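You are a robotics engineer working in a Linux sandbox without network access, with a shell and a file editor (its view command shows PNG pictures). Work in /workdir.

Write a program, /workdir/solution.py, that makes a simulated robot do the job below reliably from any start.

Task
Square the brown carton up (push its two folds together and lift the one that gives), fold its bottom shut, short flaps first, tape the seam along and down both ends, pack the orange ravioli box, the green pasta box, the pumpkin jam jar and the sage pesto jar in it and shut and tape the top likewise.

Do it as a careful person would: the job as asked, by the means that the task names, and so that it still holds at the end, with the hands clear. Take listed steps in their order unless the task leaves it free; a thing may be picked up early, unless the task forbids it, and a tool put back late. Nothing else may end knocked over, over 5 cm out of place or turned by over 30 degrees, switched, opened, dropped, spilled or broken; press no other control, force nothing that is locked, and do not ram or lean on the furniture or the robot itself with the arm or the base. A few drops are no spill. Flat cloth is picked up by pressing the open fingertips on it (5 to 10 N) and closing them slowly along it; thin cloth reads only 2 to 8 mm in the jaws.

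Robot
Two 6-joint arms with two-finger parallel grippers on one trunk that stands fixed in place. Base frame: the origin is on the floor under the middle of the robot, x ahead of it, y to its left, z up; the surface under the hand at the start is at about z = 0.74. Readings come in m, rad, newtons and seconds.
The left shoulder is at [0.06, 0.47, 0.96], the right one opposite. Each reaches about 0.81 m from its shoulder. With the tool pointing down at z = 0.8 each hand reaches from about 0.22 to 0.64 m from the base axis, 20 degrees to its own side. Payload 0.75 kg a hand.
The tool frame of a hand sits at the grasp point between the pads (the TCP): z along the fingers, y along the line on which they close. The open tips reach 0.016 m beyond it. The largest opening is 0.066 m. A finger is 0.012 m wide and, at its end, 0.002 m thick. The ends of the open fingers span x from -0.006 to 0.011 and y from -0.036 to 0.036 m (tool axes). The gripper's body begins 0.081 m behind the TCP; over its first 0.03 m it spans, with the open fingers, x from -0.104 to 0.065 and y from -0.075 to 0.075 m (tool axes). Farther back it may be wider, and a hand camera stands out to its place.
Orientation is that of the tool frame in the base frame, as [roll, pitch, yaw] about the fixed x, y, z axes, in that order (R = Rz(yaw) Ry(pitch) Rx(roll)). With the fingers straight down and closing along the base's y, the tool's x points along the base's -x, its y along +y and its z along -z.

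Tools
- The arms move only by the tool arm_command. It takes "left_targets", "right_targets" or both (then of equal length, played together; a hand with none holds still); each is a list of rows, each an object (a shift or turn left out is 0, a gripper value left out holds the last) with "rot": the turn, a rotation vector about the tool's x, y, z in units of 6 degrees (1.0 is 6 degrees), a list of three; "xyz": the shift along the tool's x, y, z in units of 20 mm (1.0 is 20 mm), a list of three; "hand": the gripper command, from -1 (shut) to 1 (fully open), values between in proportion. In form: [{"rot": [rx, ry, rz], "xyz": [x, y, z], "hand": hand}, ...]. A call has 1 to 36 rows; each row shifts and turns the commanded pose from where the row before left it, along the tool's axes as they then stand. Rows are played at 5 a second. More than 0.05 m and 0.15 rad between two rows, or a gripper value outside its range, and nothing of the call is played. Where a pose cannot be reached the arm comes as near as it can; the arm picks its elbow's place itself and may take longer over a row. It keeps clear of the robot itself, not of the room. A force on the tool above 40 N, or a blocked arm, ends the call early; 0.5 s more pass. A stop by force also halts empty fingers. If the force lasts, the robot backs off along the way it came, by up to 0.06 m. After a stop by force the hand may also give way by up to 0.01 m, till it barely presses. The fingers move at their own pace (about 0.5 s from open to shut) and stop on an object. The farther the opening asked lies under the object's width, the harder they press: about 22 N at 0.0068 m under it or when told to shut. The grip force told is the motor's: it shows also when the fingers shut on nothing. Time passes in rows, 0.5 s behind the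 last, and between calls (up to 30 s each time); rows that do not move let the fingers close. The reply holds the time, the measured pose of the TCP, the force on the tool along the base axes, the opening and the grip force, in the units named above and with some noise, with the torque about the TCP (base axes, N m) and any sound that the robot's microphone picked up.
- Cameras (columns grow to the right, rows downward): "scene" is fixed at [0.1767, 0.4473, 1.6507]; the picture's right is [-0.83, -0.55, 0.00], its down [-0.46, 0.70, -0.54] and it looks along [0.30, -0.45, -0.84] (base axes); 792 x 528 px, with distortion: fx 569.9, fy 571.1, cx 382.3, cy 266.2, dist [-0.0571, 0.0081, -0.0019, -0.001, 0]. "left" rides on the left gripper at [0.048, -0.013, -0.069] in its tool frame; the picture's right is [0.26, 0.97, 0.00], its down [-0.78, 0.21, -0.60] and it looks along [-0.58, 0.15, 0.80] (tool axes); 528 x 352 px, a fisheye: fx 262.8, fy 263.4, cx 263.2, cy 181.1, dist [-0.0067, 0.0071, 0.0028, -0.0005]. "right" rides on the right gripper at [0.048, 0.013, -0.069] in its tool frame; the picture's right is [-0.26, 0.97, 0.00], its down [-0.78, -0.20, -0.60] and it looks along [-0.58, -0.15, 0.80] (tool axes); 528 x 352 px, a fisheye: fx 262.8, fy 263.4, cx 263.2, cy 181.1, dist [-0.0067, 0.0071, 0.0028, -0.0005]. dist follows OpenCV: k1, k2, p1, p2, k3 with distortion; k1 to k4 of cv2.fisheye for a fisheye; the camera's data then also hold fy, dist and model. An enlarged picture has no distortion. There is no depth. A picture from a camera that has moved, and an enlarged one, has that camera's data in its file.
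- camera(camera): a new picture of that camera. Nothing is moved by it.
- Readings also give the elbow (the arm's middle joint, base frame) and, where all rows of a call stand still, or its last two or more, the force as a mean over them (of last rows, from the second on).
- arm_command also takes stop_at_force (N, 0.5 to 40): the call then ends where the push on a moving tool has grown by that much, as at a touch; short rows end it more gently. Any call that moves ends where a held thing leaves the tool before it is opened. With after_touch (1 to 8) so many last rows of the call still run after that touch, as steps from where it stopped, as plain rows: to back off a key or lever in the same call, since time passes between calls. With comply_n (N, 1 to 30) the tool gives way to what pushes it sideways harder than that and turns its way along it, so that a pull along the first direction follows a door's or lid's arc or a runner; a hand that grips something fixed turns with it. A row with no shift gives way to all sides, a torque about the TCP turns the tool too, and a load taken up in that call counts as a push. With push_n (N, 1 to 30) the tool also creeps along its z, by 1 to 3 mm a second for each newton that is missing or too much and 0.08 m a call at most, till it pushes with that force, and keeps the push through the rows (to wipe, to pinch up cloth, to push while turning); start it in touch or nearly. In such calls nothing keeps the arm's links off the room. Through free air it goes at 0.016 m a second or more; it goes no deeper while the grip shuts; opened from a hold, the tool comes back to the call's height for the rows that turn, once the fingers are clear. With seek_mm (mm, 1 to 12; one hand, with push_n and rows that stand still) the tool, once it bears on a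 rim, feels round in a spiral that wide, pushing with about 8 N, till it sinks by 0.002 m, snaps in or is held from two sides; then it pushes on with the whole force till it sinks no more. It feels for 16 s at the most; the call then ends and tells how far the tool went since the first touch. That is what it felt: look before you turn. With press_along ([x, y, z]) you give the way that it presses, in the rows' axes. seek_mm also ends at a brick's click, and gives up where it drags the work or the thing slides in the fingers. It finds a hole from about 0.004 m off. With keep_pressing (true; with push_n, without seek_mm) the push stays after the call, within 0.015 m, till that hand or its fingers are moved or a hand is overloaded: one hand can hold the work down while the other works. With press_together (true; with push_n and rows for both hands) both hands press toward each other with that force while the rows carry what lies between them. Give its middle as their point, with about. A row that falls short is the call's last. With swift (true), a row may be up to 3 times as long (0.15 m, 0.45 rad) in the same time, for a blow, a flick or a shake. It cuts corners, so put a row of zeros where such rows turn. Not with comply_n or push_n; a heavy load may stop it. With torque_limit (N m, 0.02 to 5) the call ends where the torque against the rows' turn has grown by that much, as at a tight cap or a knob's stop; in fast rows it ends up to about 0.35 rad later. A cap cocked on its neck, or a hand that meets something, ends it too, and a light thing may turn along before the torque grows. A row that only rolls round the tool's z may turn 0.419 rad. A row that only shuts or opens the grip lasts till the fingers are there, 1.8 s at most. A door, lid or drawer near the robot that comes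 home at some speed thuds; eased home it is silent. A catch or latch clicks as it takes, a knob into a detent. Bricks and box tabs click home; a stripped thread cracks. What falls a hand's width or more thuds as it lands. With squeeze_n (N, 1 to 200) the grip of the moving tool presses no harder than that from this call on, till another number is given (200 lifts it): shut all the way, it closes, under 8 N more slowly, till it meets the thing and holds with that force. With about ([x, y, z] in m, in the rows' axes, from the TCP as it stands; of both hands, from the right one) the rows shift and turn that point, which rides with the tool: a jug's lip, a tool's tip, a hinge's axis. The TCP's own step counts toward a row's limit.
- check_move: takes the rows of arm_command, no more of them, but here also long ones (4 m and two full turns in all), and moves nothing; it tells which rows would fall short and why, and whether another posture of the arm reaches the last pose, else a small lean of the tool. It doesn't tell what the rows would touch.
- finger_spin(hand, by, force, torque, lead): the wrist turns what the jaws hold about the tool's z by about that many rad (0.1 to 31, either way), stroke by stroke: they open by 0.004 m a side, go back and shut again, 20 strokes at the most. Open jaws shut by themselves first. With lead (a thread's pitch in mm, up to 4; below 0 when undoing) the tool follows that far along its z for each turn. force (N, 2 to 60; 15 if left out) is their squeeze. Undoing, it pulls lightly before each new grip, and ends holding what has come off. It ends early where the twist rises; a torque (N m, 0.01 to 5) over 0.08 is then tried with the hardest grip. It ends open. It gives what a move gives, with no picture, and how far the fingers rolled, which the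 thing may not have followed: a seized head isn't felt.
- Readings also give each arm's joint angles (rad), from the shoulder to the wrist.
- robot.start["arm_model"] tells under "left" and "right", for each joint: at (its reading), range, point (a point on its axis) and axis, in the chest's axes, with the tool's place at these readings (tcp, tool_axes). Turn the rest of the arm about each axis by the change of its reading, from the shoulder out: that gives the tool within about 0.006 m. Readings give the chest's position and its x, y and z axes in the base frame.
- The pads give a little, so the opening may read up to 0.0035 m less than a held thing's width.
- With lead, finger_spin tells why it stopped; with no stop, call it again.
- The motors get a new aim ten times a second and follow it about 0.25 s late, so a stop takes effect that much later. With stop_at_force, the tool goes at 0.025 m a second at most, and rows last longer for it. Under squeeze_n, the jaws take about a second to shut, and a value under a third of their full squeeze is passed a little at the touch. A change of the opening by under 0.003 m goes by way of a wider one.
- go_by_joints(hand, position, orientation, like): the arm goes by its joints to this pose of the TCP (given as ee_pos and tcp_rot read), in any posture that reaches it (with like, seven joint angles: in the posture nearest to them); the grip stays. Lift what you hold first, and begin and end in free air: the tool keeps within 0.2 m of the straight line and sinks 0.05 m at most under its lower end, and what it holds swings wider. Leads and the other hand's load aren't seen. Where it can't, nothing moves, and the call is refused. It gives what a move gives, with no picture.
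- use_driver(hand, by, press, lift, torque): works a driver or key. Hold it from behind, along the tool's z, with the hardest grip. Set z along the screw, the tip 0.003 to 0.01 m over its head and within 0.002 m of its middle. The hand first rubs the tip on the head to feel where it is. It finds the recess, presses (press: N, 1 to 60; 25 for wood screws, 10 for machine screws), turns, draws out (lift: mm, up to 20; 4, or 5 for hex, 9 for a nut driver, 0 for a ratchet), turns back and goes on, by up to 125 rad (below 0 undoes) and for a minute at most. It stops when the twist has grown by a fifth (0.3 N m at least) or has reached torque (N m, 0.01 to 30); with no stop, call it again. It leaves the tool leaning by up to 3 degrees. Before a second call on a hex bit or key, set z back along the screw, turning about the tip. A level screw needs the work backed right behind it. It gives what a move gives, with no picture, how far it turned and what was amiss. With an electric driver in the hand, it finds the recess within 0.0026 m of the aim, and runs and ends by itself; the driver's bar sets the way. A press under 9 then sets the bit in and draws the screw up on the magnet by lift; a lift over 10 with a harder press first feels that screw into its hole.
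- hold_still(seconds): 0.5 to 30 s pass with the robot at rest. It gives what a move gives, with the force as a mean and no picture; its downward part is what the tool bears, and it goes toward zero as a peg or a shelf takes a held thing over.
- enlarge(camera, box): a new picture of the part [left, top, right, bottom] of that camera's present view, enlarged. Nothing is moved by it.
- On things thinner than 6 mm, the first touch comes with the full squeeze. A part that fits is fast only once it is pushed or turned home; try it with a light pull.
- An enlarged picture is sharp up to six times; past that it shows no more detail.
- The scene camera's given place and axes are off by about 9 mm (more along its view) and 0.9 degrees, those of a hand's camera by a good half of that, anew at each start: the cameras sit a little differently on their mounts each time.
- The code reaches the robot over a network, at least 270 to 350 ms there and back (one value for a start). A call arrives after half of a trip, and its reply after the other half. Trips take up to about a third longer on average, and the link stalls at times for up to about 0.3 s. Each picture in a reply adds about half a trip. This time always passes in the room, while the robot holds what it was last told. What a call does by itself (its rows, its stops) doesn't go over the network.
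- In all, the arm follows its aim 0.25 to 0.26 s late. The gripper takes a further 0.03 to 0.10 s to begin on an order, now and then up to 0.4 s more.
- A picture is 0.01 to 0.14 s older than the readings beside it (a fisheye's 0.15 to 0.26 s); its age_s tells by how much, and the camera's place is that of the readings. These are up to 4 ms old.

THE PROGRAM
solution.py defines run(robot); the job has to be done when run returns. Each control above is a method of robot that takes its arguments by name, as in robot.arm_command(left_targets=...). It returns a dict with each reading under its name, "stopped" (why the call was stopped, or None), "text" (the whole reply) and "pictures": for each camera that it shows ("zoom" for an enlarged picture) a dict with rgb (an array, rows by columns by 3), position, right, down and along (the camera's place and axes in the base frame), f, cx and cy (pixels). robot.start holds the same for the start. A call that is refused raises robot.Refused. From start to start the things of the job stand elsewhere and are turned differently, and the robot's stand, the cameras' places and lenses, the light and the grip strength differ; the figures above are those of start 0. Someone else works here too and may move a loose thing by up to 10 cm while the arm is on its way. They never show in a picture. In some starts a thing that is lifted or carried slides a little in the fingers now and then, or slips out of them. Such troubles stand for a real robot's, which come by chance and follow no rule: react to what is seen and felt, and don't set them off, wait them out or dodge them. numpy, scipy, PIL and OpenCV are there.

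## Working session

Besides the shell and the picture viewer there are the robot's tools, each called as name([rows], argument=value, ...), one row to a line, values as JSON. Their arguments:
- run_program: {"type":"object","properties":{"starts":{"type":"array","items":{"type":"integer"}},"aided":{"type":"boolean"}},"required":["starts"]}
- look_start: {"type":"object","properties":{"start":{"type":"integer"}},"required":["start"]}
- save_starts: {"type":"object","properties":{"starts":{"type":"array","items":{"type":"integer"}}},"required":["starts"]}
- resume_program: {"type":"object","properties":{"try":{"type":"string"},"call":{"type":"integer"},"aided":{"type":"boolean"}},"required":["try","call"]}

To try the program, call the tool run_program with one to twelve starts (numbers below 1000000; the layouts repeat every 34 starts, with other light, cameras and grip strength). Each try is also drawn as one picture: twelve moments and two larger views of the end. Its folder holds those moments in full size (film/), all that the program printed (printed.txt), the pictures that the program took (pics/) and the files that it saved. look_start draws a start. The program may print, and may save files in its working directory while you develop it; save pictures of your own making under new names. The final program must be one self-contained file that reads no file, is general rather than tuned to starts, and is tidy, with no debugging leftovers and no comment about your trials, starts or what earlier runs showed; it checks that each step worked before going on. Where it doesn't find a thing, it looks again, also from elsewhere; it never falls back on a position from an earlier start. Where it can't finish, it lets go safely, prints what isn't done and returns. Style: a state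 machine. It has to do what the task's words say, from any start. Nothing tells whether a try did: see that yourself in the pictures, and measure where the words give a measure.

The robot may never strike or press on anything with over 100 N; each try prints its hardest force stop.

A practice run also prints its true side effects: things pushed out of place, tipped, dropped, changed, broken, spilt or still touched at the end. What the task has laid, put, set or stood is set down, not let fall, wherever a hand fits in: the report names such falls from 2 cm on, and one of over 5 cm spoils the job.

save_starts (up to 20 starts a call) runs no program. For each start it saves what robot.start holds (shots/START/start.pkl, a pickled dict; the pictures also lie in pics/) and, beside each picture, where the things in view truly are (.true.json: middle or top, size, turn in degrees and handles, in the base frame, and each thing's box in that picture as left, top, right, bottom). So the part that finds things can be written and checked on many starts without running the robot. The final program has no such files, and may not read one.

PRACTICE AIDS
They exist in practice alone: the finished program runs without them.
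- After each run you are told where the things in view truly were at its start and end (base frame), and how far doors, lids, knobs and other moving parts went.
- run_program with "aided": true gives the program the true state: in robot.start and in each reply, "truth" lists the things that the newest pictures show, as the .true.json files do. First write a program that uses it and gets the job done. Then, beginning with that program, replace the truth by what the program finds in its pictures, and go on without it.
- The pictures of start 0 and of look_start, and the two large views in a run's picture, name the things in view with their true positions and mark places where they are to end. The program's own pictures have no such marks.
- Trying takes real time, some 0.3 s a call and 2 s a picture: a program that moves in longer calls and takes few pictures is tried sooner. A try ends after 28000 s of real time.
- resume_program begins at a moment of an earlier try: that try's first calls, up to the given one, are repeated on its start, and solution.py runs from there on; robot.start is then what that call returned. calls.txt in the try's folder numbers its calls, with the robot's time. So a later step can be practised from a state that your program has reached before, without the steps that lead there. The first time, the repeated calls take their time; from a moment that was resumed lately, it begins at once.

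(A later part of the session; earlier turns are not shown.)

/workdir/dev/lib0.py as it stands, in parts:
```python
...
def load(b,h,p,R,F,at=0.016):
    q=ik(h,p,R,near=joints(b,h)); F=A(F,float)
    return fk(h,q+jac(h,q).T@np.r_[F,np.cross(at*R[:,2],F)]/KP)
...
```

```bash
cd /workdir; ls; ls dev; cat mk; wc -l dev/*.py
```

```text
__pycache__
dev
mk
pics
runs
shots
solution.py
start0
tmp
e1.py
e10.py
e11.py
e12.py
e13.py
e2.py
e3.py
e4.py
e5.py
e6.py
e7.py
e8.py
e9.py
erect.py
lay.py
lib0.py
mont.py
ortho.py
#!/usr/bin/env python3
# mk [-r RUN CALL] files...
import sys,glob,pickle,py_compile,os
os.chdir('/workdir')
from scipy.spatial.transform import Rotation as Rot
a=sys.argv[1:]; head=''
if a[0]=='-r':
    run=sorted(glob.glob(f'runs/{a[1]}*'))[-1]; n=int(a[2]); a=a[3:]
    e=[e for e in pickle.load(open(run+'/log.pkl','rb')) if e[0]==n][0]
    st={h:(p.tolist(),Rot.from_matrix(R).as_rotvec().tolist()) for h,(p,R) in e[4].items()}
    if e[3].get('stopped'):
        for h in st:
            if h+'_targets' in e[2]: st[h]=(e[3][h+'_ee_pos'],Rot.from_euler('xyz',e[3][h+'_tcp_rot']).as_rotvec().tolist())
    st['n']=n; head=f'RESUME={st}\n'; print(run,e[1])
open('solution.py','w').write(head+open('dev/lib0.py').read()+''.join(open(f).read() for f in a))
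py_compile.compile('solution.py',doraise=True)
   15 dev/e1.py
    7 dev/e10.py
   34 dev/e11.py
    8 dev/e12.py
   15 dev/e13.py
   15 dev/e2.py
   15 dev/e3.py
   11 dev/e4.py
   15 dev/e5.py
   10 dev/e6.py
   20 dev/e7.py
   40 dev/e8.py
   22 dev/e9.py
   27 dev/erect.py
   23 dev/lay.py
  196 dev/lib0.py
   11 dev/mont.py
   14 dev/ortho.py
  498 total
Rail in lean plane (25deg) lands on jars 11cm away (46N spike). Near items: rail parallel to fold, lean<=25. Long thinking costs real time (check date).
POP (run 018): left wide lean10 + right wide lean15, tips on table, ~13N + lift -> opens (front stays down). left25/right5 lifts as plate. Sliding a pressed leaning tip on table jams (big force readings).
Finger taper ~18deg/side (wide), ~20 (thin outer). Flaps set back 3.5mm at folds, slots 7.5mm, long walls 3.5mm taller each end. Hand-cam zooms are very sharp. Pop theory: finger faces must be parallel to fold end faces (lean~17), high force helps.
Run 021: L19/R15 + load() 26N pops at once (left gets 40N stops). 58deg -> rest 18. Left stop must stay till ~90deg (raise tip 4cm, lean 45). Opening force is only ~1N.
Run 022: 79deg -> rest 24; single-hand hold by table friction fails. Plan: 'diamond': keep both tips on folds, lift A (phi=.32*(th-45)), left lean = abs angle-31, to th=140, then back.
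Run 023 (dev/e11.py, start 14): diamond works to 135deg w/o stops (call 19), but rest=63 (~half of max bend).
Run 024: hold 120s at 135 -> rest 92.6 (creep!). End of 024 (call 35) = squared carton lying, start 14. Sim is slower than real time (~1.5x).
```

```bash
cd /workdir; cat dev/lib0.py
```

```text
import time, pickle, json
import numpy as np, cv2
from scipy.spatial.transform import Rotation as Rot
np.set_printoptions(precision=4, suppress=True, linewidth=160)
A=np.array
X,Y,Z=np.eye(3)
def unit(v): v=A(v,float); return v/np.linalg.norm(v)
def rot(axis,deg): return Rot.from_rotvec(unit(axis)*np.radians(deg)).as_matrix()
def rvec(R): return Rot.from_matrix(R).as_rotvec()
def rmat(v): return Rot.from_rotvec(v).as_matrix()
def tool(z,x):
    z=unit(z); x=unit(A(x,float)-z*(z@A(x,float))); return np.c_[x,np.cross(z,x),z]
def down(yaw=0): return rot(Z,yaw)@np.diag([-1.,1,-1])
SIDES=('left','right')
class Bot:
    def __init__(s,robot):
        s.r=robot; s.last=robot.start; s.cmd={}; s.grip={}; s.n=0; s.log=[]
        for h in SIDES: s.sync(h); s.grip[h]=None
        try:
            st=RESUME
            for h in SIDES: s.cmd[h]=(A(st[h][0]),rmat(st[h][1]))
            s.n=st['n']
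        except NameError: pass
    def pose(s,h): return A(s.last[h+'_ee_pos']),Rot.from_euler('xyz',s.last[h+'_tcp_rot']).as_matrix()
    def sync(s,h): s.cmd[h]=s.pose(h)
    def call(s,name,**k):
        r=getattr(s.r,name)(**k); s.n+=1
        if 'left_ee_pos' in r: s.last=r
        if 'truth' in r: s.truth={t['name']:t for t in r['truth']}
        s.log.append((s.n,name,k,{a:b for a,b in r.items() if a not in('pictures',)},{h:s.cmd[h] for h in SIDES}))
        return r
    def save(s): pickle.dump(s.log,open('log.pkl','wb'))
    def play(s,paths,**k):
        n=max(len(p) for p in paths.values()); r=None
        for i in range(0,n,36):
            kw=dict(k)
            for h,path in paths.items():
                path=list(path)+[path[-1]]*(n-len(path)); rows=[]
                p,R=s.cmd[h]
                for q,Q,g in path[i:i+36]:
                    row={'xyz':(R.T@(q-p)/0.02).tolist(),'rot':(rvec(R.T@Q)/np.radians(6)).tolist()}
                    if g is not None: row['hand']=float(g)
                    rows.append(row); p,R=q,Q
                kw[h+'_targets']=rows; s.cmd[h]=(p,R)
            r=s.call('arm_command',**kw)
            if 'out of reach' in r['text']:
                print('  REACH',s.n,[l[:150] for l in r['text'].split('\n') if 'out of reach' in l])
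                for h in paths: s.sync(h)
                break
            snd=[l for l in r['text'].split('\n') if not l.startswith(('left','right','chest','clock','stopped','stops so far'))]
            if snd: print('  NOTE',s.n,snd)
            if r['stopped']:
                print('  STOP',s.n,r['stopped'][:110])
                for h in paths: s.sync(h)
                break
        return r
    def line(s,h,*way,step=0.03,turn=0.12,g=None,n=None):
        p,R=s.cmd[h]; out=[]
        for q,Q in way:
            q=p if q is None else A(q,float); Q=R if Q is None else Q
            w=rvec(R.T@Q); m=n or max(1,int(np.ceil(max(np.linalg.norm(q-p)/step,np.linalg.norm(w)/turn))))
            out+=[(p+(q-p)*i/m,R@rmat(w*i/m),g) for i in range(1,m+1)]; p,R=q,Q
        return out
    def go(s,h,p=None,R=None,g=None,step=0.03,turn=0.12,n=None,**k):
        return s.play({h:s.line(h,(p,R),step=step,turn=turn,g=g,n=n)},**k)
    def go2(s,l,r,step=0.03,turn=0.12,gl=None,gr=None,**k):
        n=max(len(s.line('left',l,step=step,turn=turn)),len(s.line('right',r,step=step,turn=turn)))
        return s.play({'left':s.line('left',l,n=n,g=gl),'right':s.line('right',r,n=n,g=gr)},**k)
    def rel(s,h,d,**k): return s.go(h,s.cmd[h][0]+A(d),None,**k)
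    def hand(s,h,g,n=3,**k): return s.play({h:[(*s.cmd[h],g)]*n},**k)
    def show(s,tag='',hs=SIDES):
        for h in hs:
            p,R=s.pose(h); c,C=s.cmd[h]
            print(f'[{s.n}] {tag} {h[0]} p',p,'err',((p-c)*1000).round(1),np.degrees(rvec(R@C.T)).round(1),'F',s.last[h+'_force'],'w',s.last[h+'_grip_width'],s.last[h+'_grasp_force'])
    def state(s): print('STATE',s.n,'RESUME=',{h:(s.cmd[h][0].round(5).tolist(),rvec(s.cmd[h][1]).round(5).tolist()) for h in SIDES})
    def pic(s,c): return s.call('camera',camera=c)['pictures'][c]
    def zoom(s,c,box): return s.call('enlarge',camera=c,box=[float(b) for b in box])['pictures']['zoom']
    def zoom_at(s,p,size,cam=None):
        c=cam or SCENE; u=project(c,p)[0]; d=(A(p)-c['position'])@c['along']; hh=size/2*c['f']/d; w=hh*1.5
        w=min(w,396); hh=min(hh,264); u=[np.clip(u[0],w,792-w),np.clip(u[1],hh,528-hh)]
        return s.zoom('scene',[u[0]-w,u[1]-hh,u[0]+w,u[1]+hh])
def project(c,P):
    P=np.atleast_2d(A(P,float))-A(c['position']); x=P@A(c['right']); y=P@A(c['down']); z=P@A(c['along'])
    fy=c.get('fy',c['f']); m=c.get('model')
    if m=='fisheye':
        r=np.hypot(x,y)+1e-12; t=np.arctan2(r,z); k=c['dist']; t2=t*t
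        d=t*(1+t2*(k[0]+t2*(k[1]+t2*(k[2]+t2*k[3]))))/r; x,y=x*d,y*d
    else:
        x,y=x/z,y/z
        if m=='radial':
            k1,k2,p1,p2,k3=c['dist']; r2=x*x+y*y; d=1+r2*(k1+r2*(k2+r2*k3))
            x,y=x*d+2*p1*x*y+p2*(r2+2*x*x),y*d+p1*(r2+2*y*y)+2*p2*x*y
    return np.c_[c['f']*x+c['cx'],fy*y+c['cy']]
def rays(c,uv):
    uv=np.atleast_2d(A(uv,float)); K=A([[c['f'],0,c['cx']],[0,c.get('fy',c['f']),c['cy']],[0,0,1]]); m=c.get('model')
    if m=='fisheye': n=cv2.fisheye.undistortPoints(uv[:,None],K,A(c['dist'],float))[:,0]
    else: n=cv2.undistortPoints(uv[:,None],K,A(c['dist'],float) if m=='radial' else None)[:,0]
    d=n[:,:1]*A(c['right'])+n[:,1:]*A(c['down'])+A(c['along']); return d/np.linalg.norm(d,axis=1)[:,None]
def on_plane(c,uv,z):
    d=rays(c,uv); o=A(c['position']); return o+d*((z-o[2])/d[:,2])[:,None]
def run(robot):
    global SCENE
    b=Bot(robot)
    b.truth={t['name']:t for t in robot.start.get('truth',[])}
    SCENE=robot.start['pictures'].get('scene') or b.pic('scene')
    try: main(b)
    finally: b.save()
SH={'left':A([0.06,0.47,0.96]),'right':A([0.06,-0.47,0.96])}
def reach(h,p,R): return np.linalg.norm(A(p)-0.1997*R[:,2]-SH[h])
def servo(b,h,p,R=None,it=2,g=None,**k):
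    p=A(p,float); b.go(h,p,R,g=g,**k)
    for i in range(it):
        e=p-b.pose(h)[0]
        if np.linalg.norm(e)<0.002: break
        b.rel(h,e,n=2)
def walls(b,tag='',c='scene'):
    if c: b.pic(c)
    t=b.truth; s=''
    for n,x in t.items():
        if 'now' in x: s+=f" {''.join(w[0] for w in n.split()[2:])}={x['now']:.0f}"
    x=t.get('brown carton')
    print(f'[{b.n}] {tag}:',s,'|',x and (x['centre'],x['yaw'],x['tilt']))
def lean(d,deg,x): return tool(-Z*np.cos(np.radians(deg))+unit(d)*np.sin(np.radians(deg)),x)
def tip(p,R): return A(p)-0.016*R[:,2]
def tipof(b,h): p,R=b.pose(h); return p+0.016*R[:,2]
HOLD={}
def sethold(beta,gx0=-0.05,piv=0.0):
    G=ry(np.radians(beta))@np.diag([-1.,1,-1]); HOLD['G']=G; HOLD['r']=G@A([0.1415-gx0,-0.0338,0])+A([0,0,piv])
def gunpose(c,t,alpha,d=-Z):
    a=np.radians(alpha); gx=np.cos(a)*d+np.sin(a)*t; gz=-np.cross(d,t); R=np.c_[gx,np.cross(gz,gx),gz]@HOLD['G'].T
    return A(c)-R@HOLD['r'],R
def roller(b): p,R=b.pose('right'); return p+R@HOLD['r']
def inhand(b,tag=''):
    g=b.truth.get('red tape gun')
    if not g: print(tag,'gun unseen'); return
    p,R=b.pose('right'); c=R.T@(A(g['centre'])-p); hd=R.T@(A(g['handles'][0])-p); d=c-hd
    print(f'[{b.n}] {tag} gun in hand c',c,'beta',round(np.degrees(np.arctan2(d[2],-d[0])),1),'twist',round(np.degrees(np.arcsin(d[1]/np.linalg.norm(d)))-10,1),'tilt',g['tilt'],'yaw',g['yaw'])
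def gunt(b,tag=''):
    g=b.truth.get('red tape gun'); print(f'[{b.n}]',tag,'gun',g and {k:g[k] for k in g if k not in('name','size')})
LO=A([-3.054,-1.815,0.035,-3.054,-1.8326,-3.054]); HI=A([3.054,1.2217,3.107,3.054,2.199,3.054])
def rx(a): return rmat([a,0,0])
def ry(a): return rmat([0,a,0])
def rz(a): return rmat([0,0,a])
R0=ry(-np.pi/2)@np.diag([-1.,1,-1])
def fk(h,q,full=False):
    m=1 if h=='right' else -1; B=rz(m*q[0]); e=SH[h]+B@ry(q[1])@A([0.06,0,0.3]); F=B@ry(q[1]+q[2]-np.pi/2); w=e+0.3*F[:,0]
    R=F@rx(m*q[3])@ry(q[4])@rx(m*q[5])@R0; p=w+0.1997*R[:,2]
    return (p,R,e,w) if full else (p,R)
def joints(b,h): q=b.last[h+'_joint angles']; return A(q[:2]+q[3:])
def ik(h,p,R,near=None):
    m=1 if h=='right' else -1; w=A(p)-0.1997*R[:,2]-SH[h]; r=np.hypot(w[0],w[1]); d=np.linalg.norm(w); a=np.hypot(0.06,0.3)
    if d>a+0.3-1e-4: return None
    az=np.arctan2(w[1],w[0]); up=np.arctan2(w[2],r)+np.arccos((a*a+d*d-0.09)/(2*a*d)); q2=np.pi/2-up-np.arctan2(0.06,0.3)
    pit=np.arctan2(a*np.sin(up)-w[2],r-a*np.cos(up)); M=(rz(az)@ry(pit)).T@R@R0.T
    q6=np.arccos(np.clip(M[0,0],-1,1)); q5=np.arctan2(M[1,0],-M[2,0]); q7=np.arctan2(M[0,1],M[0,2]); wr=lambda x:(x+np.pi)%(2*np.pi)-np.pi
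    s=[A([m*az,q2,pit-q2+np.pi/2,m*q5,q6,m*q7]),A([m*az,q2,pit-q2+np.pi/2,m*wr(q5+np.pi),-q6,m*wr(q7+np.pi)])]
    if near is None: return s
    for q in s: q[[3,5]]=near[[3,5]]+wr(q[[3,5]]-near[[3,5]])
    return min(s,key=lambda q:np.abs(q-near).sum())
def margin(q): return min((q-LO).min(),(HI-q).min())
def jpath(b,h,q1,g=None,step=0.03,turn=0.11,q0=None):
    q0=ik(h,*b.cmd[h],near=joints(b,h)) if q0 is None else q0
    P=[fk(h,q0+(q1-q0)*s) for s in np.linspace(0,1,21)]
    n=int(np.ceil(20*max(max(np.linalg.norm(a[0]-c[0])/step,np.linalg.norm(rvec(a[1].T@c[1]))/turn) for a,c in zip(P,P[1:]))))
    return [(*fk(h,q0+(q1-q0)*i/n),g) for i in range(1,n+1)]
def jgo(b,h,p,R,g=None,**k):
    q=ik(h,p,R)[0]; print('  jgo',h,q.round(2)); return b.play({h:jpath(b,h,q,g,**k)})
def jac(h,q):
    p,R=fk(h,q); J=np.zeros((6,6))
    for i in range(6):
        d=q.copy(); d[i]+=1e-5; a,B=fk(h,d); J[:,i]=np.r_[a-p,rvec(B@R.T)]/1e-5
    return J
KP=A([170,265,227,75,37,15.])
def load(b,h,p,R,F,at=0.016):
    q=ik(h,p,R,near=joints(b,h)); F=A(F,float)
    return fk(h,q+jac(h,q).T@np.r_[F,np.cross(at*R[:,2],F)]/KP)
def frame(b):
    t=b.truth['brown carton']; c=A(t['centre']); c[2]=0.74; u=rot(Z,t['yaw']+90)@X; return c,u,np.cross(Z,u)
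def theta(b):
    b.pic('scene'); T=b.truth
    for k in('brown carton left wall','brown carton right wall'):
        if k in T: return T[k]['now']
    return 180-T['brown carton back wall']['now'] if 'brown carton back wall' in T else -1
def mm(p): return (A(p)*1000).round().astype(int)
def clamp(b,p,Q,s,tau,gap,F=0,half=0.1135,off=(0,0,0),flip=1):
    # Q columns: closing line, squeeze axis (to the left), side the hand leans to
    h='left' if s>0 else 'right'; a=np.radians(tau); z=-s*Q[:,1]*np.cos(a)-Q[:,2]*np.sin(a)
    R=tool(z,-flip*Q[:,2]); t=p+Q@A(off)+s*Q[:,1]*(half+gap+0.006*abs(np.sin(a)))
    return load(b,h,tip(t,R),R,-s*Q[:,1]*F) if F else (tip(t,R),R)
def both(b,fn,n,g=None,**k):
    P=[fn(i/n) for i in range(1,n+1)]
    return b.play({'left':[(*p[0],g) for p in P],'right':[(*p[1],g) for p in P]},**k)
def angles(b,tag='',c='scene'):
    if c: b.pic(c)
    t=b.truth; s=''.join(f" {''.join(w[0] for w in n.split()[2:])}={x['now']:.0f}" for n,x in sorted(t.items()) if 'now' in x)
    x=t.get('brown carton'); print(f'[{b.n}] {tag}:',s,'|',x and (x['centre'],x['yaw'],x['tilt']))
```

```bash
cd /workdir; cat dev/erect.py; cat dev/e11.py; cat dev/e13.py; cat dev/mont.py
```

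```text
def pop(b,ll,lr,F):
    c,u,v=frame(b); RL=lean(-v,ll,v); RR=lean(v,lr,-v); g=0.2
    P={'left':c+v*0.124,'right':c-v*0.278}
    b.go2((tip(P['left']+Z*0.06,RL),RL),(tip(P['right']+Z*0.06,RR),RR),gl=g,gr=g)
    b.go2((tip(P['left']+Z*0.012,RL),RL),(tip(P['right']+Z*0.010,RR),RR))
    e={h:(P[h]-tipof(b,h))*A([1,1,0]) for h in SIDES}
    b.go2((b.cmd['left'][0]+e['left']-Z*0.02,None),(b.cmd['right'][0]+e['right']-Z*0.018,None),n=5)
    L=tipof(b,'left'); Rr=tipof(b,'right')
    Rr=Rr+v*((L-Rr)@v-0.378)+Z*0.002
    b.go2(load(b,'left',tip(L,RL),RL,-Z*2),load(b,'right',tip(Rr,RR),RR,v*3),step=0.005)
    b.go2(load(b,'left',tip(L,RL),RL,-v*F*0.85-Z*2),load(b,'right',tip(Rr,RR),RR,v*F),step=0.008)
    L=tipof(b,'left'); Rr=tipof(b,'right'); d0=(L-Rr)@v; print('d0',mm(d0),theta(b),b.last['left_force'],b.last['right_force'])
    for h in (0.02,0.04,0.06,0.08):
        p=Rr+Z*h+v*(d0-np.sqrt(d0**2-h*h)); n=unit(L-p)
        b.go2(load(b,'left',tip(L,RL),RL,-n*F*0.85-Z*2),load(b,'right',tip(p,RR),RR,n*F),n=6)
        d=tipof(b,'left')-tipof(b,'right'); th=theta(b); print(' h',mm(-d[2]),'len',mm(np.linalg.norm(d)),'th',th,b.last['left_force'],b.last['right_force'])
        if th>8: return L,v,th
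def diamond(b,L,v,t,f=0):
    ph=np.radians(max(0,t-45)*0.32); a=np.radians(t)-ph
    Ap=L+Z*0.22*np.sin(ph); C=Ap-v*(0.22*np.cos(ph)+0.15*np.cos(a)+0.013); C[2]=0.7435+0.15*np.sin(a)-np.interp(t,[10,60],[0.008,0.016])
    RL=lean(-v,max(19,np.degrees(a)-31),v); RR=lean(v,15,-v)
    return (*load(b,'left',tip(Ap,RL),RL,-v*f),None),(*load(b,'right',tip(C,RR),RR,v*f),None)
def sweep(b,L,v,ts):
    for t0,t1 in zip(ts,ts[1:]):
        P=[diamond(b,L,v,t,np.interp(t,[10,40],[14,3])) for t in np.linspace(t0,t1,int(abs(t1-t0)/3)+2)[1:]]
        b.play({'left':[p[0] for p in P],'right':[p[1] for p in P]})
        T=theta(b); k=b.truth.get('brown carton',{}); print(b.n,t1,'th',T,'d',mm(tipof(b,'left')-tipof(b,'right')),k.get('centre'),k.get('tilt'),k.get('yaw'),joints(b,'left').round(1))
def pop(b,ll,lr,F):
    c,u,v=frame(b); RL=lean(-v,ll,v); RR=lean(v,lr,-v); g=0.2
    P={'left':c+v*0.124,'right':c-v*0.278}
    b.go2((tip(P['left']+Z*0.06,RL),RL),(tip(P['right']+Z*0.06,RR),RR),gl=g,gr=g)
    b.go2((tip(P['left']+Z*0.012,RL),RL),(tip(P['right']+Z*0.010,RR),RR))
    e={h:(P[h]-tipof(b,h))*A([1,1,0]) for h in SIDES}
    b.go2((b.cmd['left'][0]+e['left']-Z*0.02,None),(b.cmd['right'][0]+e['right']-Z*0.018,None),n=5)
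    L=tipof(b,'left'); Rr=tipof(b,'right')
    Rr=Rr+v*((L-Rr)@v-0.378)+Z*0.002
    b.go2(load(b,'left',tip(L,RL),RL,-Z*2),load(b,'right',tip(Rr,RR),RR,v*3),step=0.005)
    b.go2(load(b,'left',tip(L,RL),RL,-v*F*0.85-Z*2),load(b,'right',tip(Rr,RR),RR,v*F),step=0.008)
    L=tipof(b,'left'); Rr=tipof(b,'right'); d0=(L-Rr)@v; print('d0',mm(d0),theta(b),b.last['left_force'],b.last['right_force'])
    for h in (0.02,0.04,0.06,0.08):
        p=Rr+Z*h+v*(d0-np.sqrt(d0**2-h*h)); n=unit(L-p)
        b.go2(load(b,'left',tip(L,RL),RL,-n*F*0.85-Z*2),load(b,'right',tip(p,RR),RR,n*F),n=6)
        d=tipof(b,'left')-tipof(b,'right'); th=theta(b); print(' h',mm(-d[2]),'len',mm(np.linalg.norm(d)),'th',th,b.last['left_force'],b.last['right_force'])
        if th>8: return L,v,th
def diamond(b,L,v,t,f=0):
    ph=np.radians(max(0,t-45)*0.32); a=np.radians(t)-ph
    Ap=L+Z*0.22*np.sin(ph); C=Ap-v*(0.22*np.cos(ph)+0.15*np.cos(a)+0.013); C[2]=0.7435+0.15*np.sin(a)-np.interp(t,[10,60],[0.008,0.016])
    RL=lean(-v,max(19,np.degrees(a)-31),v); RR=lean(v,15,-v)
    return (*load(b,'left',tip(Ap,RL),RL,-v*f),None),(*load(b,'right',tip(C,RR),RR,v*f),None)
def sweep(b,L,v,ts):
    for t0,t1 in zip(ts,ts[1:]):
        P=[diamond(b,L,v,t,np.interp(t,[10,40],[14,3])) for t in np.linspace(t0,t1,int(abs(t1-t0)/3)+2)[1:]]
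        b.play({'left':[p[0] for p in P],'right':[p[1] for p in P]})
        T=theta(b); k=b.truth.get('brown carton',{}); print(b.n,t1,'th',T,'d',mm(tipof(b,'left')-tipof(b,'right')),k.get('centre'),k.get('tilt'),k.get('yaw'),joints(b,'left').round(1))
def main(b):
    x=pop(b,19,15,21)
    if not x: return
    L,v,th=x
    sweep(b,L,v,[th,50,80,100,120,140,115,90])
    b.go2((b.cmd['left'][0]+v*0.02-Z*0.01,None),(b.cmd['right'][0]-v*0.03,None),step=0.005); print(theta(b))
    b.go2((b.cmd['left'][0]+v*0.05+Z*0.03,None),(b.cmd['right'][0]-v*0.06+Z*0.05,None),step=0.01); print('free',theta(b))
def main(b):
    u=rot(Z,18)@X; v=np.cross(Z,u); p=A([0.3855,-0.0605,0.819]); Q=np.c_[u,v,Z]; off=(-0.01,0,0)
    pair=lambda p,Q,tau,gap,F=0:[clamp(b,p,Q,s,tau,gap,F,off=off) for s in(1,-1)]
    b.go2(*pair(p+Z*0.03,Q,40,0.035),gl=0.5,gr=0.5); b.go2(*pair(p,Q,40,0.012))
    both(b,lambda s:pair(p,Q,40,0.012*(1-s)-0.003*s,8*s+0.01),6); b.show('sq')
    p1=A([0.40,-0.09,0.93]); 
    both(b,lambda s:pair(p+(p1-p)*A([s*s,s*s,s]),rot(Z,-18*s*s)@Q,40*(1-s*s),-0.003,8),12); b.show('up'); angles(b,'up')
    Q1=np.eye(3)
    both(b,lambda s:pair(p1,rot(Y,90*s)@Q1,0,-0.003,8),16); b.show('rolled'); angles(b,'rolled'); print(joints(b,'left'),joints(b,'right'))
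    Q2=rot(Y,90); p2=A([0.40,-0.09,0.866])
    both(b,lambda s:pair(p1+(p2-p1)*s,Q2,0,-0.003,8),10); b.show('down')
    both(b,lambda s:pair(p2,Q2,0,-0.003+0.03*s,8*(1-s)+0.01),6); angles(b,'free')
    b.go2(([0.36,0.12,1.0],lean(-Y,50,Y)),([0.40,-0.30,1.0],lean(Y,50,-Y))); angles(b,'free')
    for k,x in b.truth.items():
        if 'wall' in k or 'flap' in k: print(k[13:],x['centre'])
import sys,glob
from PIL import Image,ImageDraw
# mont.py run cols width patterns...
run=sorted(glob.glob(f'/workdir/runs/{sys.argv[1]}*'))[-1] if sys.argv[1]!='.' else sorted(glob.glob('/workdir/runs/*'))[-1]
cols=int(sys.argv[2]); w=int(sys.argv[3]); fs=[]
for p in sys.argv[4:]: fs+=sorted(glob.glob(f'{run}/pics/{p}*.png') or glob.glob(f'{run}/{p}*.png'))
h=w*2//3; W=Image.new('RGB',(cols*w,h*((len(fs)+cols-1)//cols)))
for j,f in enumerate(fs):
    im=Image.open(f).convert('RGB'); k=min(w/im.width,h/im.height); im=im.resize((int(im.width*k),int(im.height*k)),Image.LANCZOS)
    ImageDraw.Draw(im).text((2,2),f.split('/')[-1][:-4],fill=(0,255,0),font_size=14); W.paste(im,((j%cols)*w,(j//cols)*h))
W.save('/workdir/tmp/a.png'); print(run,len(fs))
```

```bash
cd /workdir; ls runs/025*; ls runs/025*/pics runs/025*/film; cat runs/025*/printed.txt | tail -30; cat shots/14/pics/000_scene.true.json | head -c 5000
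```

```text
calls.txt
film
film.png
log.pkl
pics
printed.txt
solution.py
runs/025_start14/film:
00_28s.png
01_62s.png
02_93s.png
03_124s.png
04_155s.png
05_165s.png
06_178s.png
07_178s.png
08_183s.png
09_189s.png
10_193s.png
11_194s.png

runs/025_start14/pics:
045_scene.json
045_scene.png
051_scene.json
051_scene.png
053_scene.json
053_scene.png
056_scene.json
056_scene.png
058_scene.json
058_scene.png
[36] sq l p [0.3375 0.0559 0.836 ] err [ 1.7  8.  -2.3] [ 1.2 -0.5  0.3] F [-6.5, 12.4, 1.4] w 0.0501 0.0
[36] sq r p [ 0.4107 -0.179   0.8364] err [ 3.8 -3.7  4.1] [ 0.8 -0.7 -0.5] F [-3.0, -6.6, 2.2] w 0.0502 0.1
[37] up l p [0.3863 0.0351 0.9299] err [ 2.1  4.4 -1.8] [ 1.2 -0.   0.6] F [-7.3, 7.0, 3.2] w 0.0501 0.1
[37] up r p [ 0.3876 -0.2119  0.9304] err [ 1.2 -0.6  0.1] [ 0.   0.2 -0.2] F [4.5, -2.2, -1.0] w 0.0502 0.0
[38] up:  bbf=0 btf=0 bw=82 fbf=0 ftf=0 lbf=-0 ltf=-0 lw=98 rbf=0 rtf=0 rw=98 | ([0.402, -0.103, 0.849], -88.0, 2)
[39] rolled l p [0.3931 0.0329 0.9351] err [-0.8  2.4 -6.5] [ 1.   0.2 -0.1] F [-5.7, 3.9, 0.2] w 0.0503 0.3
[39] rolled r p [ 0.3928 -0.2115  0.9364] err [-3.5 -0.5 -3.9] [ 0.6  1.4 -0.2] F [-3.2, -1.0, -4.4] w 0.0502 0.1
[40] rolled:  bbf=0 btf=0 bw=81 fbf=0 lbf=-0 ltf=-0 lw=99 rbf=0 rtf=0 rw=99 | ([0.285, -0.081, 0.869], -103.0, 74)
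[ 0.614  0.618  1.84   2.046  1.197 -0.974] [ 0.173  0.494  2.14   1.717  1.503 -1.047]
[41] down l p [0.3954 0.033  0.8799] err [1.2 2.7 1.8] [ 0.7  0.2 -0.1] F [-6.9, 6.9, 6.1] w 0.0507 0.5
[41] down r p [ 0.3955 -0.211   0.8827] err [-0.9  0.   6.3] [ 0.7  0.2 -0.5] F [-6.7, -3.5, 7.3] w 0.0497 0.2
[43] free:  bbf=0 btf=0 bw=82 lbf=0 ltf=-0 lw=98 rbf=0 rtf=0 rw=98 | ([0.27, -0.087, 0.866], -100.0, 90)
[45] free:  bbf=0 bw=82 fbf=0 lbf=0 ltf=-0 lw=98 rbf=0 rtf=0 rw=98 | ([0.27, -0.087, 0.866], -100.0, 90)
left bottom flap [0.367, 0.02, 0.951]
right bottom flap [0.327, -0.2, 0.951]
left wall [0.367, 0.02, 0.866]
right wall [0.327, -0.2, 0.866]
back bottom flap [0.424, -0.093, 0.955]
front bottom flap [0.27, -0.087, 0.955]
left top flap [0.367, 0.02, 0.782]
back wall [0.424, -0.093, 0.866]
right top flap [0.327, -0.2, 0.782]
{"time_s": 0.0, "things": [{"name": "brown carton", "centre": [0.369, -0.03, 0.742], "size": [0.22, 0.101, 0.004], "yaw": -72.0, "tilt": 0, "foot_top_z": [0.74, 0.743]}, {"name": "orange ravioli box", "centre": [0.518, 0.282, 0.768], "size": [0.11, 0.052, 0.04], "yaw": -83.0, "tilt": 0, "foot_top_z": [0.748, 0.788], "box": [369, 225, 410, 258]}, {"name": "brown carton inside", "top": [0.327, -0.044, 0.818], "size": [0.208, 0.138], "yaw": -72.0}, {"name": "green pasta box", "centre": [0.424, 0.271, 0.768], "size": [0.11, 0.052, 0.04], "yaw": -83.0, "tilt": 0, "foot_top_z": [0.748, 0.788], "box": [346, 239, 387, 274]}, {"name": "pumpkin jam jar", "centre": [0.314, 0.306, 0.772], "size": [0.05, 0.05, 0.048], "yaw": -83.0, "tilt": 0, "foot_top_z": [0.748, 0.796], "box": [319, 252, 338, 277]}, {"name": "sage pesto jar", "centre": [0.325, 0.211, 0.772], "size": [0.05, 0.05, 0.048], "yaw": -83.0, "tilt": 0, "foot_top_z": [0.748, 0.796], "box": [343, 267, 363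, 292]}, {"name": "gift board", "centre": [0.414, 0.27, 0.744], "size": [0.2, 0.3, 0.008], "yaw": -83.0, "tilt": 0, "foot_top_z": [0.74, 0.748], "box": [301, 228, 426, 307]}, {"name": "brown carton left wall", "centre": [0.358, 0.004, 0.748], "moves": "turns", "axis": [-0.95, -0.32, 0.0], "pivot": [0.382, -0.067, 0.749], "now": 2.0, "shut_open": [90.0, 0.0], "box": [380, 301, 449, 341]}, {"name": "brown carton left bottom flap", "centre": [0.278, -0.023, 0.748], "handles": [[0.257, -0.055, 0.749]], "moves": "turns", "axis": [0.31, -0.95, 0.03], "pivot": [0.314, -0.011, 0.748], "now": 0.0, "shut_open": [90.0, 0.0], "box": [369, 322, 431, 361]}, {"name": "brown carton front bottom flap", "centre": [0.285, -0.058, 0.742], "handles": [[0.246, -0.033, 0.742]], "moves": "turns", "axis": [-0.32, 0.95, 0.0], "pivot": [0.321, -0.046, 0.742], "now": 0.0, "shut_open": [90.0, 0.0], "box": [384, 343, 443, 375]}, {"name": "brown carton left top flap", "centre": [0.439, 0.031, 0.748], "handles": [[0.467, 0.04, 0.748]], "moves": "turns", "axis": [-0.31, 0.95, -0.03], "pivot": [0.403, 0.018, 0.748], "now": 0.0, "shut_open": [90.0, 0.0], "box": [399, 285, 455, 318]}, {"name": "brown carton front top flap", "centre": [0.454, -0.002, 0.742], "handles": [[0.482, 0.008, 0.742]], "moves": "turns", "axis": [0.32, -0.95, 0.0], "pivot": [0.417, -0.014, 0.742], "now": 0.0, "shut_open": [90.0, 0.0]}, {"name": "brown carton back wall", "centre": [0.417, -0.172, 0.751], "moves": "turns", "axis": [-0.95, -0.32, 0.0], "pivot": [0.451, -0.276, 0.749], "now": 178.0, "shut_open": [90.0, 0.0], "box": [431, 317, 533, 376]}, {"name": "brown carton back bottom flap", "centre": [0.332, -0.2, 0.751], "handles": [[0.315, -0.243, 0.751]], "moves": "turns", "axis": [0.32, -0.95, 0.0], "pivot": [0.369, -0.188, 0.751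], "now": 0.0, "shut_open": [90.0, 0.0], "box": [417, 342, 515, 397]}, {"name": "brown carton back top flap", "centre": [0.501, -0.144, 0.751], "handles": [[0.529, -0.134, 0.751]], "moves": "turns", "axis": [-0.32, 0.95, 0.0], "pivot": [0.465, -0.156, 0.751], "now": 0.0, "shut_open": [90.0, 0.0], "box": [452, 306, 542, 348]}, {"name": "brown carton right bottom flap", "centre": [0.347, -0.232, 0.744], "handles": [[0.311, -0.219, 0.744]], "moves": "turns", "axis": [-0.31, 0.95, -0.03], "pivot": [0.383, -0.22, 0.744], "now": -0.0, "shut_open": [90.0, 0.0], "box": [445, 373, 515, 397]}]}
```

View /workdir/start0/pics/000_scene.png

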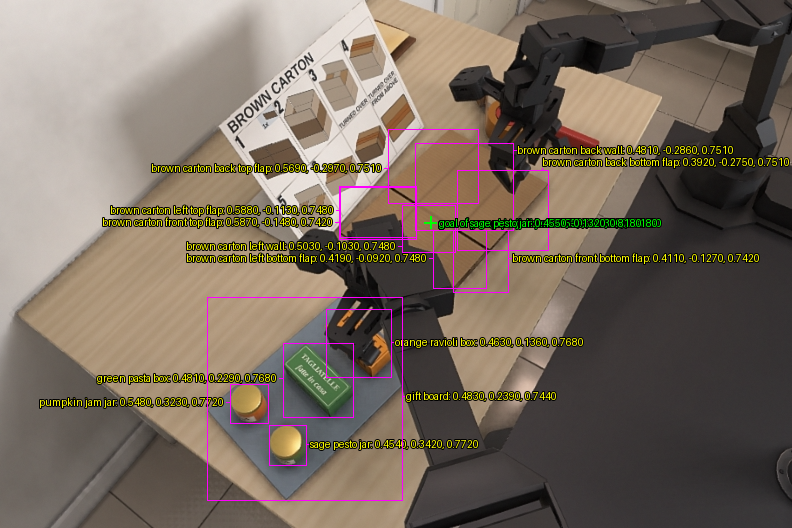

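View /workdir/runs/025_start14/pics/058_scene.png

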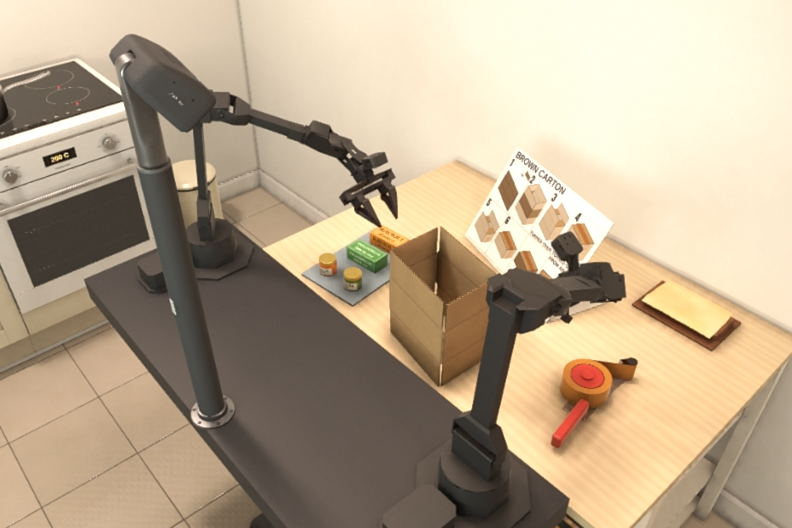

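```bash
cd /workdir; cat runs/025*/calls.txt | tail -15; ls tmp; ls runs; python3 -c "
import pickle
L=pickle.load(open('runs/025_start14/log.pkl','rb'))
print(L[-1][0],L[-1][1]); 
for t in L[-1][3]['truth']: print({k:v for k,v in t.items() if k not in('box',)})
"
```

```text
31 165.6 s camera
32 168.3 s arm_command
33 168.7 s camera
34 171.1 s arm_command
35 172.4 s arm_command
36 174.5 s arm_command
37 177.8 s arm_command
38 178.2 s camera
39 182.5 s arm_command
40 182.9 s camera
41 186.1 s arm_command
42 188.2 s arm_command
43 188.7 s camera
44 192.9 s arm_command
45 193.3 s camera
a.png
mont0.png
mont1.png
mont2.png
003_start1
004_start33
005_start2
006_start2
007_start2
008_start2
009_start11
010_start11
011_start11
012_start11
013_start11
014_start2
015_start2
016_start14
017_start14
018_start14
019_start14
020_start14
021_start14
022_start14
023_start14
024_start14
025_start14
45 camera
{'name': 'brown carton', 'centre': [0.27, -0.087, 0.866], 'size': [0.22, 0.101, 0.004], 'yaw': -100.0, 'tilt': 90, 'foot_top_z': [0.816, 0.917]}
{'name': 'orange ravioli box', 'centre': [0.518, 0.282, 0.768], 'size': [0.11, 0.052, 0.04], 'yaw': -83.0, 'tilt': 0, 'foot_top_z': [0.748, 0.788]}
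{'name': 'brown carton inside', 'top': [0.346, -0.101, 0.911], 'size': [0.208, 0.138], 'yaw': -100.0}
{'name': 'green pasta box', 'centre': [0.424, 0.271, 0.768], 'size': [0.11, 0.052, 0.04], 'yaw': -83.0, 'tilt': 0, 'foot_top_z': [0.748, 0.788]}
{'name': 'pumpkin jam jar', 'centre': [0.314, 0.306, 0.772], 'size': [0.05, 0.05, 0.048], 'yaw': -83.0, 'tilt': 0, 'foot_top_z': [0.748, 0.796]}
{'name': 'sage pesto jar', 'centre': [0.325, 0.211, 0.772], 'size': [0.05, 0.05, 0.048], 'yaw': -83.0, 'tilt': 0, 'foot_top_z': [0.748, 0.796]}
{'name': 'brown carton left bottom flap', 'centre': [0.367, 0.02, 0.951], 'handles': [[0.391, 0.019, 0.981]], 'moves': 'turns', 'axis': [1.0, -0.04, 0.0], 'pivot': [0.367, 0.02, 0.913], 'now': 0.1, 'shut_open': [90.0, 0.0]}
{'name': 'brown carton right bottom flap', 'centre': [0.327, -0.2, 0.951], 'handles': [[0.303, -0.199, 0.981]], 'moves': 'turns', 'axis': [-1.0, 0.04, 0.0], 'pivot': [0.327, -0.2, 0.913], 'now': 0.1, 'shut_open': [90.0, 0.0]}
{'name': 'brown carton left wall', 'centre': [0.367, 0.02, 0.866], 'moves': 'turns', 'axis': [0.0, 0.0, 1.0], 'pivot': [0.442, 0.015, 0.866], 'now': 98.4, 'shut_open': [90.0, 0.0]}
{'name': 'brown carton right wall', 'centre': [0.327, -0.2, 0.866], 'moves': 'turns', 'axis': [0.0, 0.0, 1.0], 'pivot': [0.252, -0.196, 0.866], 'now': 98.4, 'shut_open': [90.0, 0.0]}
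{'name': 'brown carton back bottom flap', 'centre': [0.424, -0.093, 0.955], 'handles': [[0.417, -0.128, 0.985]], 'moves': 'turns', 'axis': [-0.18, -0.98, 0.0], 'pivot': [0.424, -0.093, 0.917], 'now': 0.0, 'shut_open': [90.0, 0.0]}
{'name': 'brown carton front bottom flap', 'centre': [0.27, -0.087, 0.955], 'handles': [[0.277, -0.052, 0.985]], 'moves': 'turns', 'axis': [0.18, 0.98, 0.0], 'pivot': [0.27, -0.087, 0.917], 'now': 0.3, 'shut_open': [90.0, 0.0]}
{'name': 'brown carton left top flap', 'centre': [0.367, 0.02, 0.782], 'handles': [[0.367, 0.02, 0.752]], 'moves': 'turns', 'axis': [-1.0, 0.04, 0.0], 'pivot': [0.367, 0.02, 0.82], 'now': -0.0, 'shut_open': [90.0, 0.0]}
{'name': 'brown carton back wall', 'centre': [0.424, -0.093, 0.866], 'moves': 'turns', 'axis': [0.0, 0.0, 1.0], 'pivot': [0.402, -0.201, 0.866], 'now': 81.6, 'shut_open': [90.0, 0.0]}
{'name': 'brown carton right top flap', 'centre': [0.327, -0.2, 0.782], 'handles': [[0.327, -0.2, 0.752]], 'moves': 'turns', 'axis': [1.0, -0.04, 0.0], 'pivot': [0.327, -0.2, 0.82], 'now': 0.0, 'shut_open': [90.0, 0.0]}
{'name': 'red tape gun', 'centre': [0.453, -0.438, 0.769], 'size': [0.307, 0.125, 0.058], 'yaw': 9.0, 'tilt': 0, 'foot_top_z': [0.74, 0.798], 'handles': [[0.364, -0.471, 0.769]]}
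```

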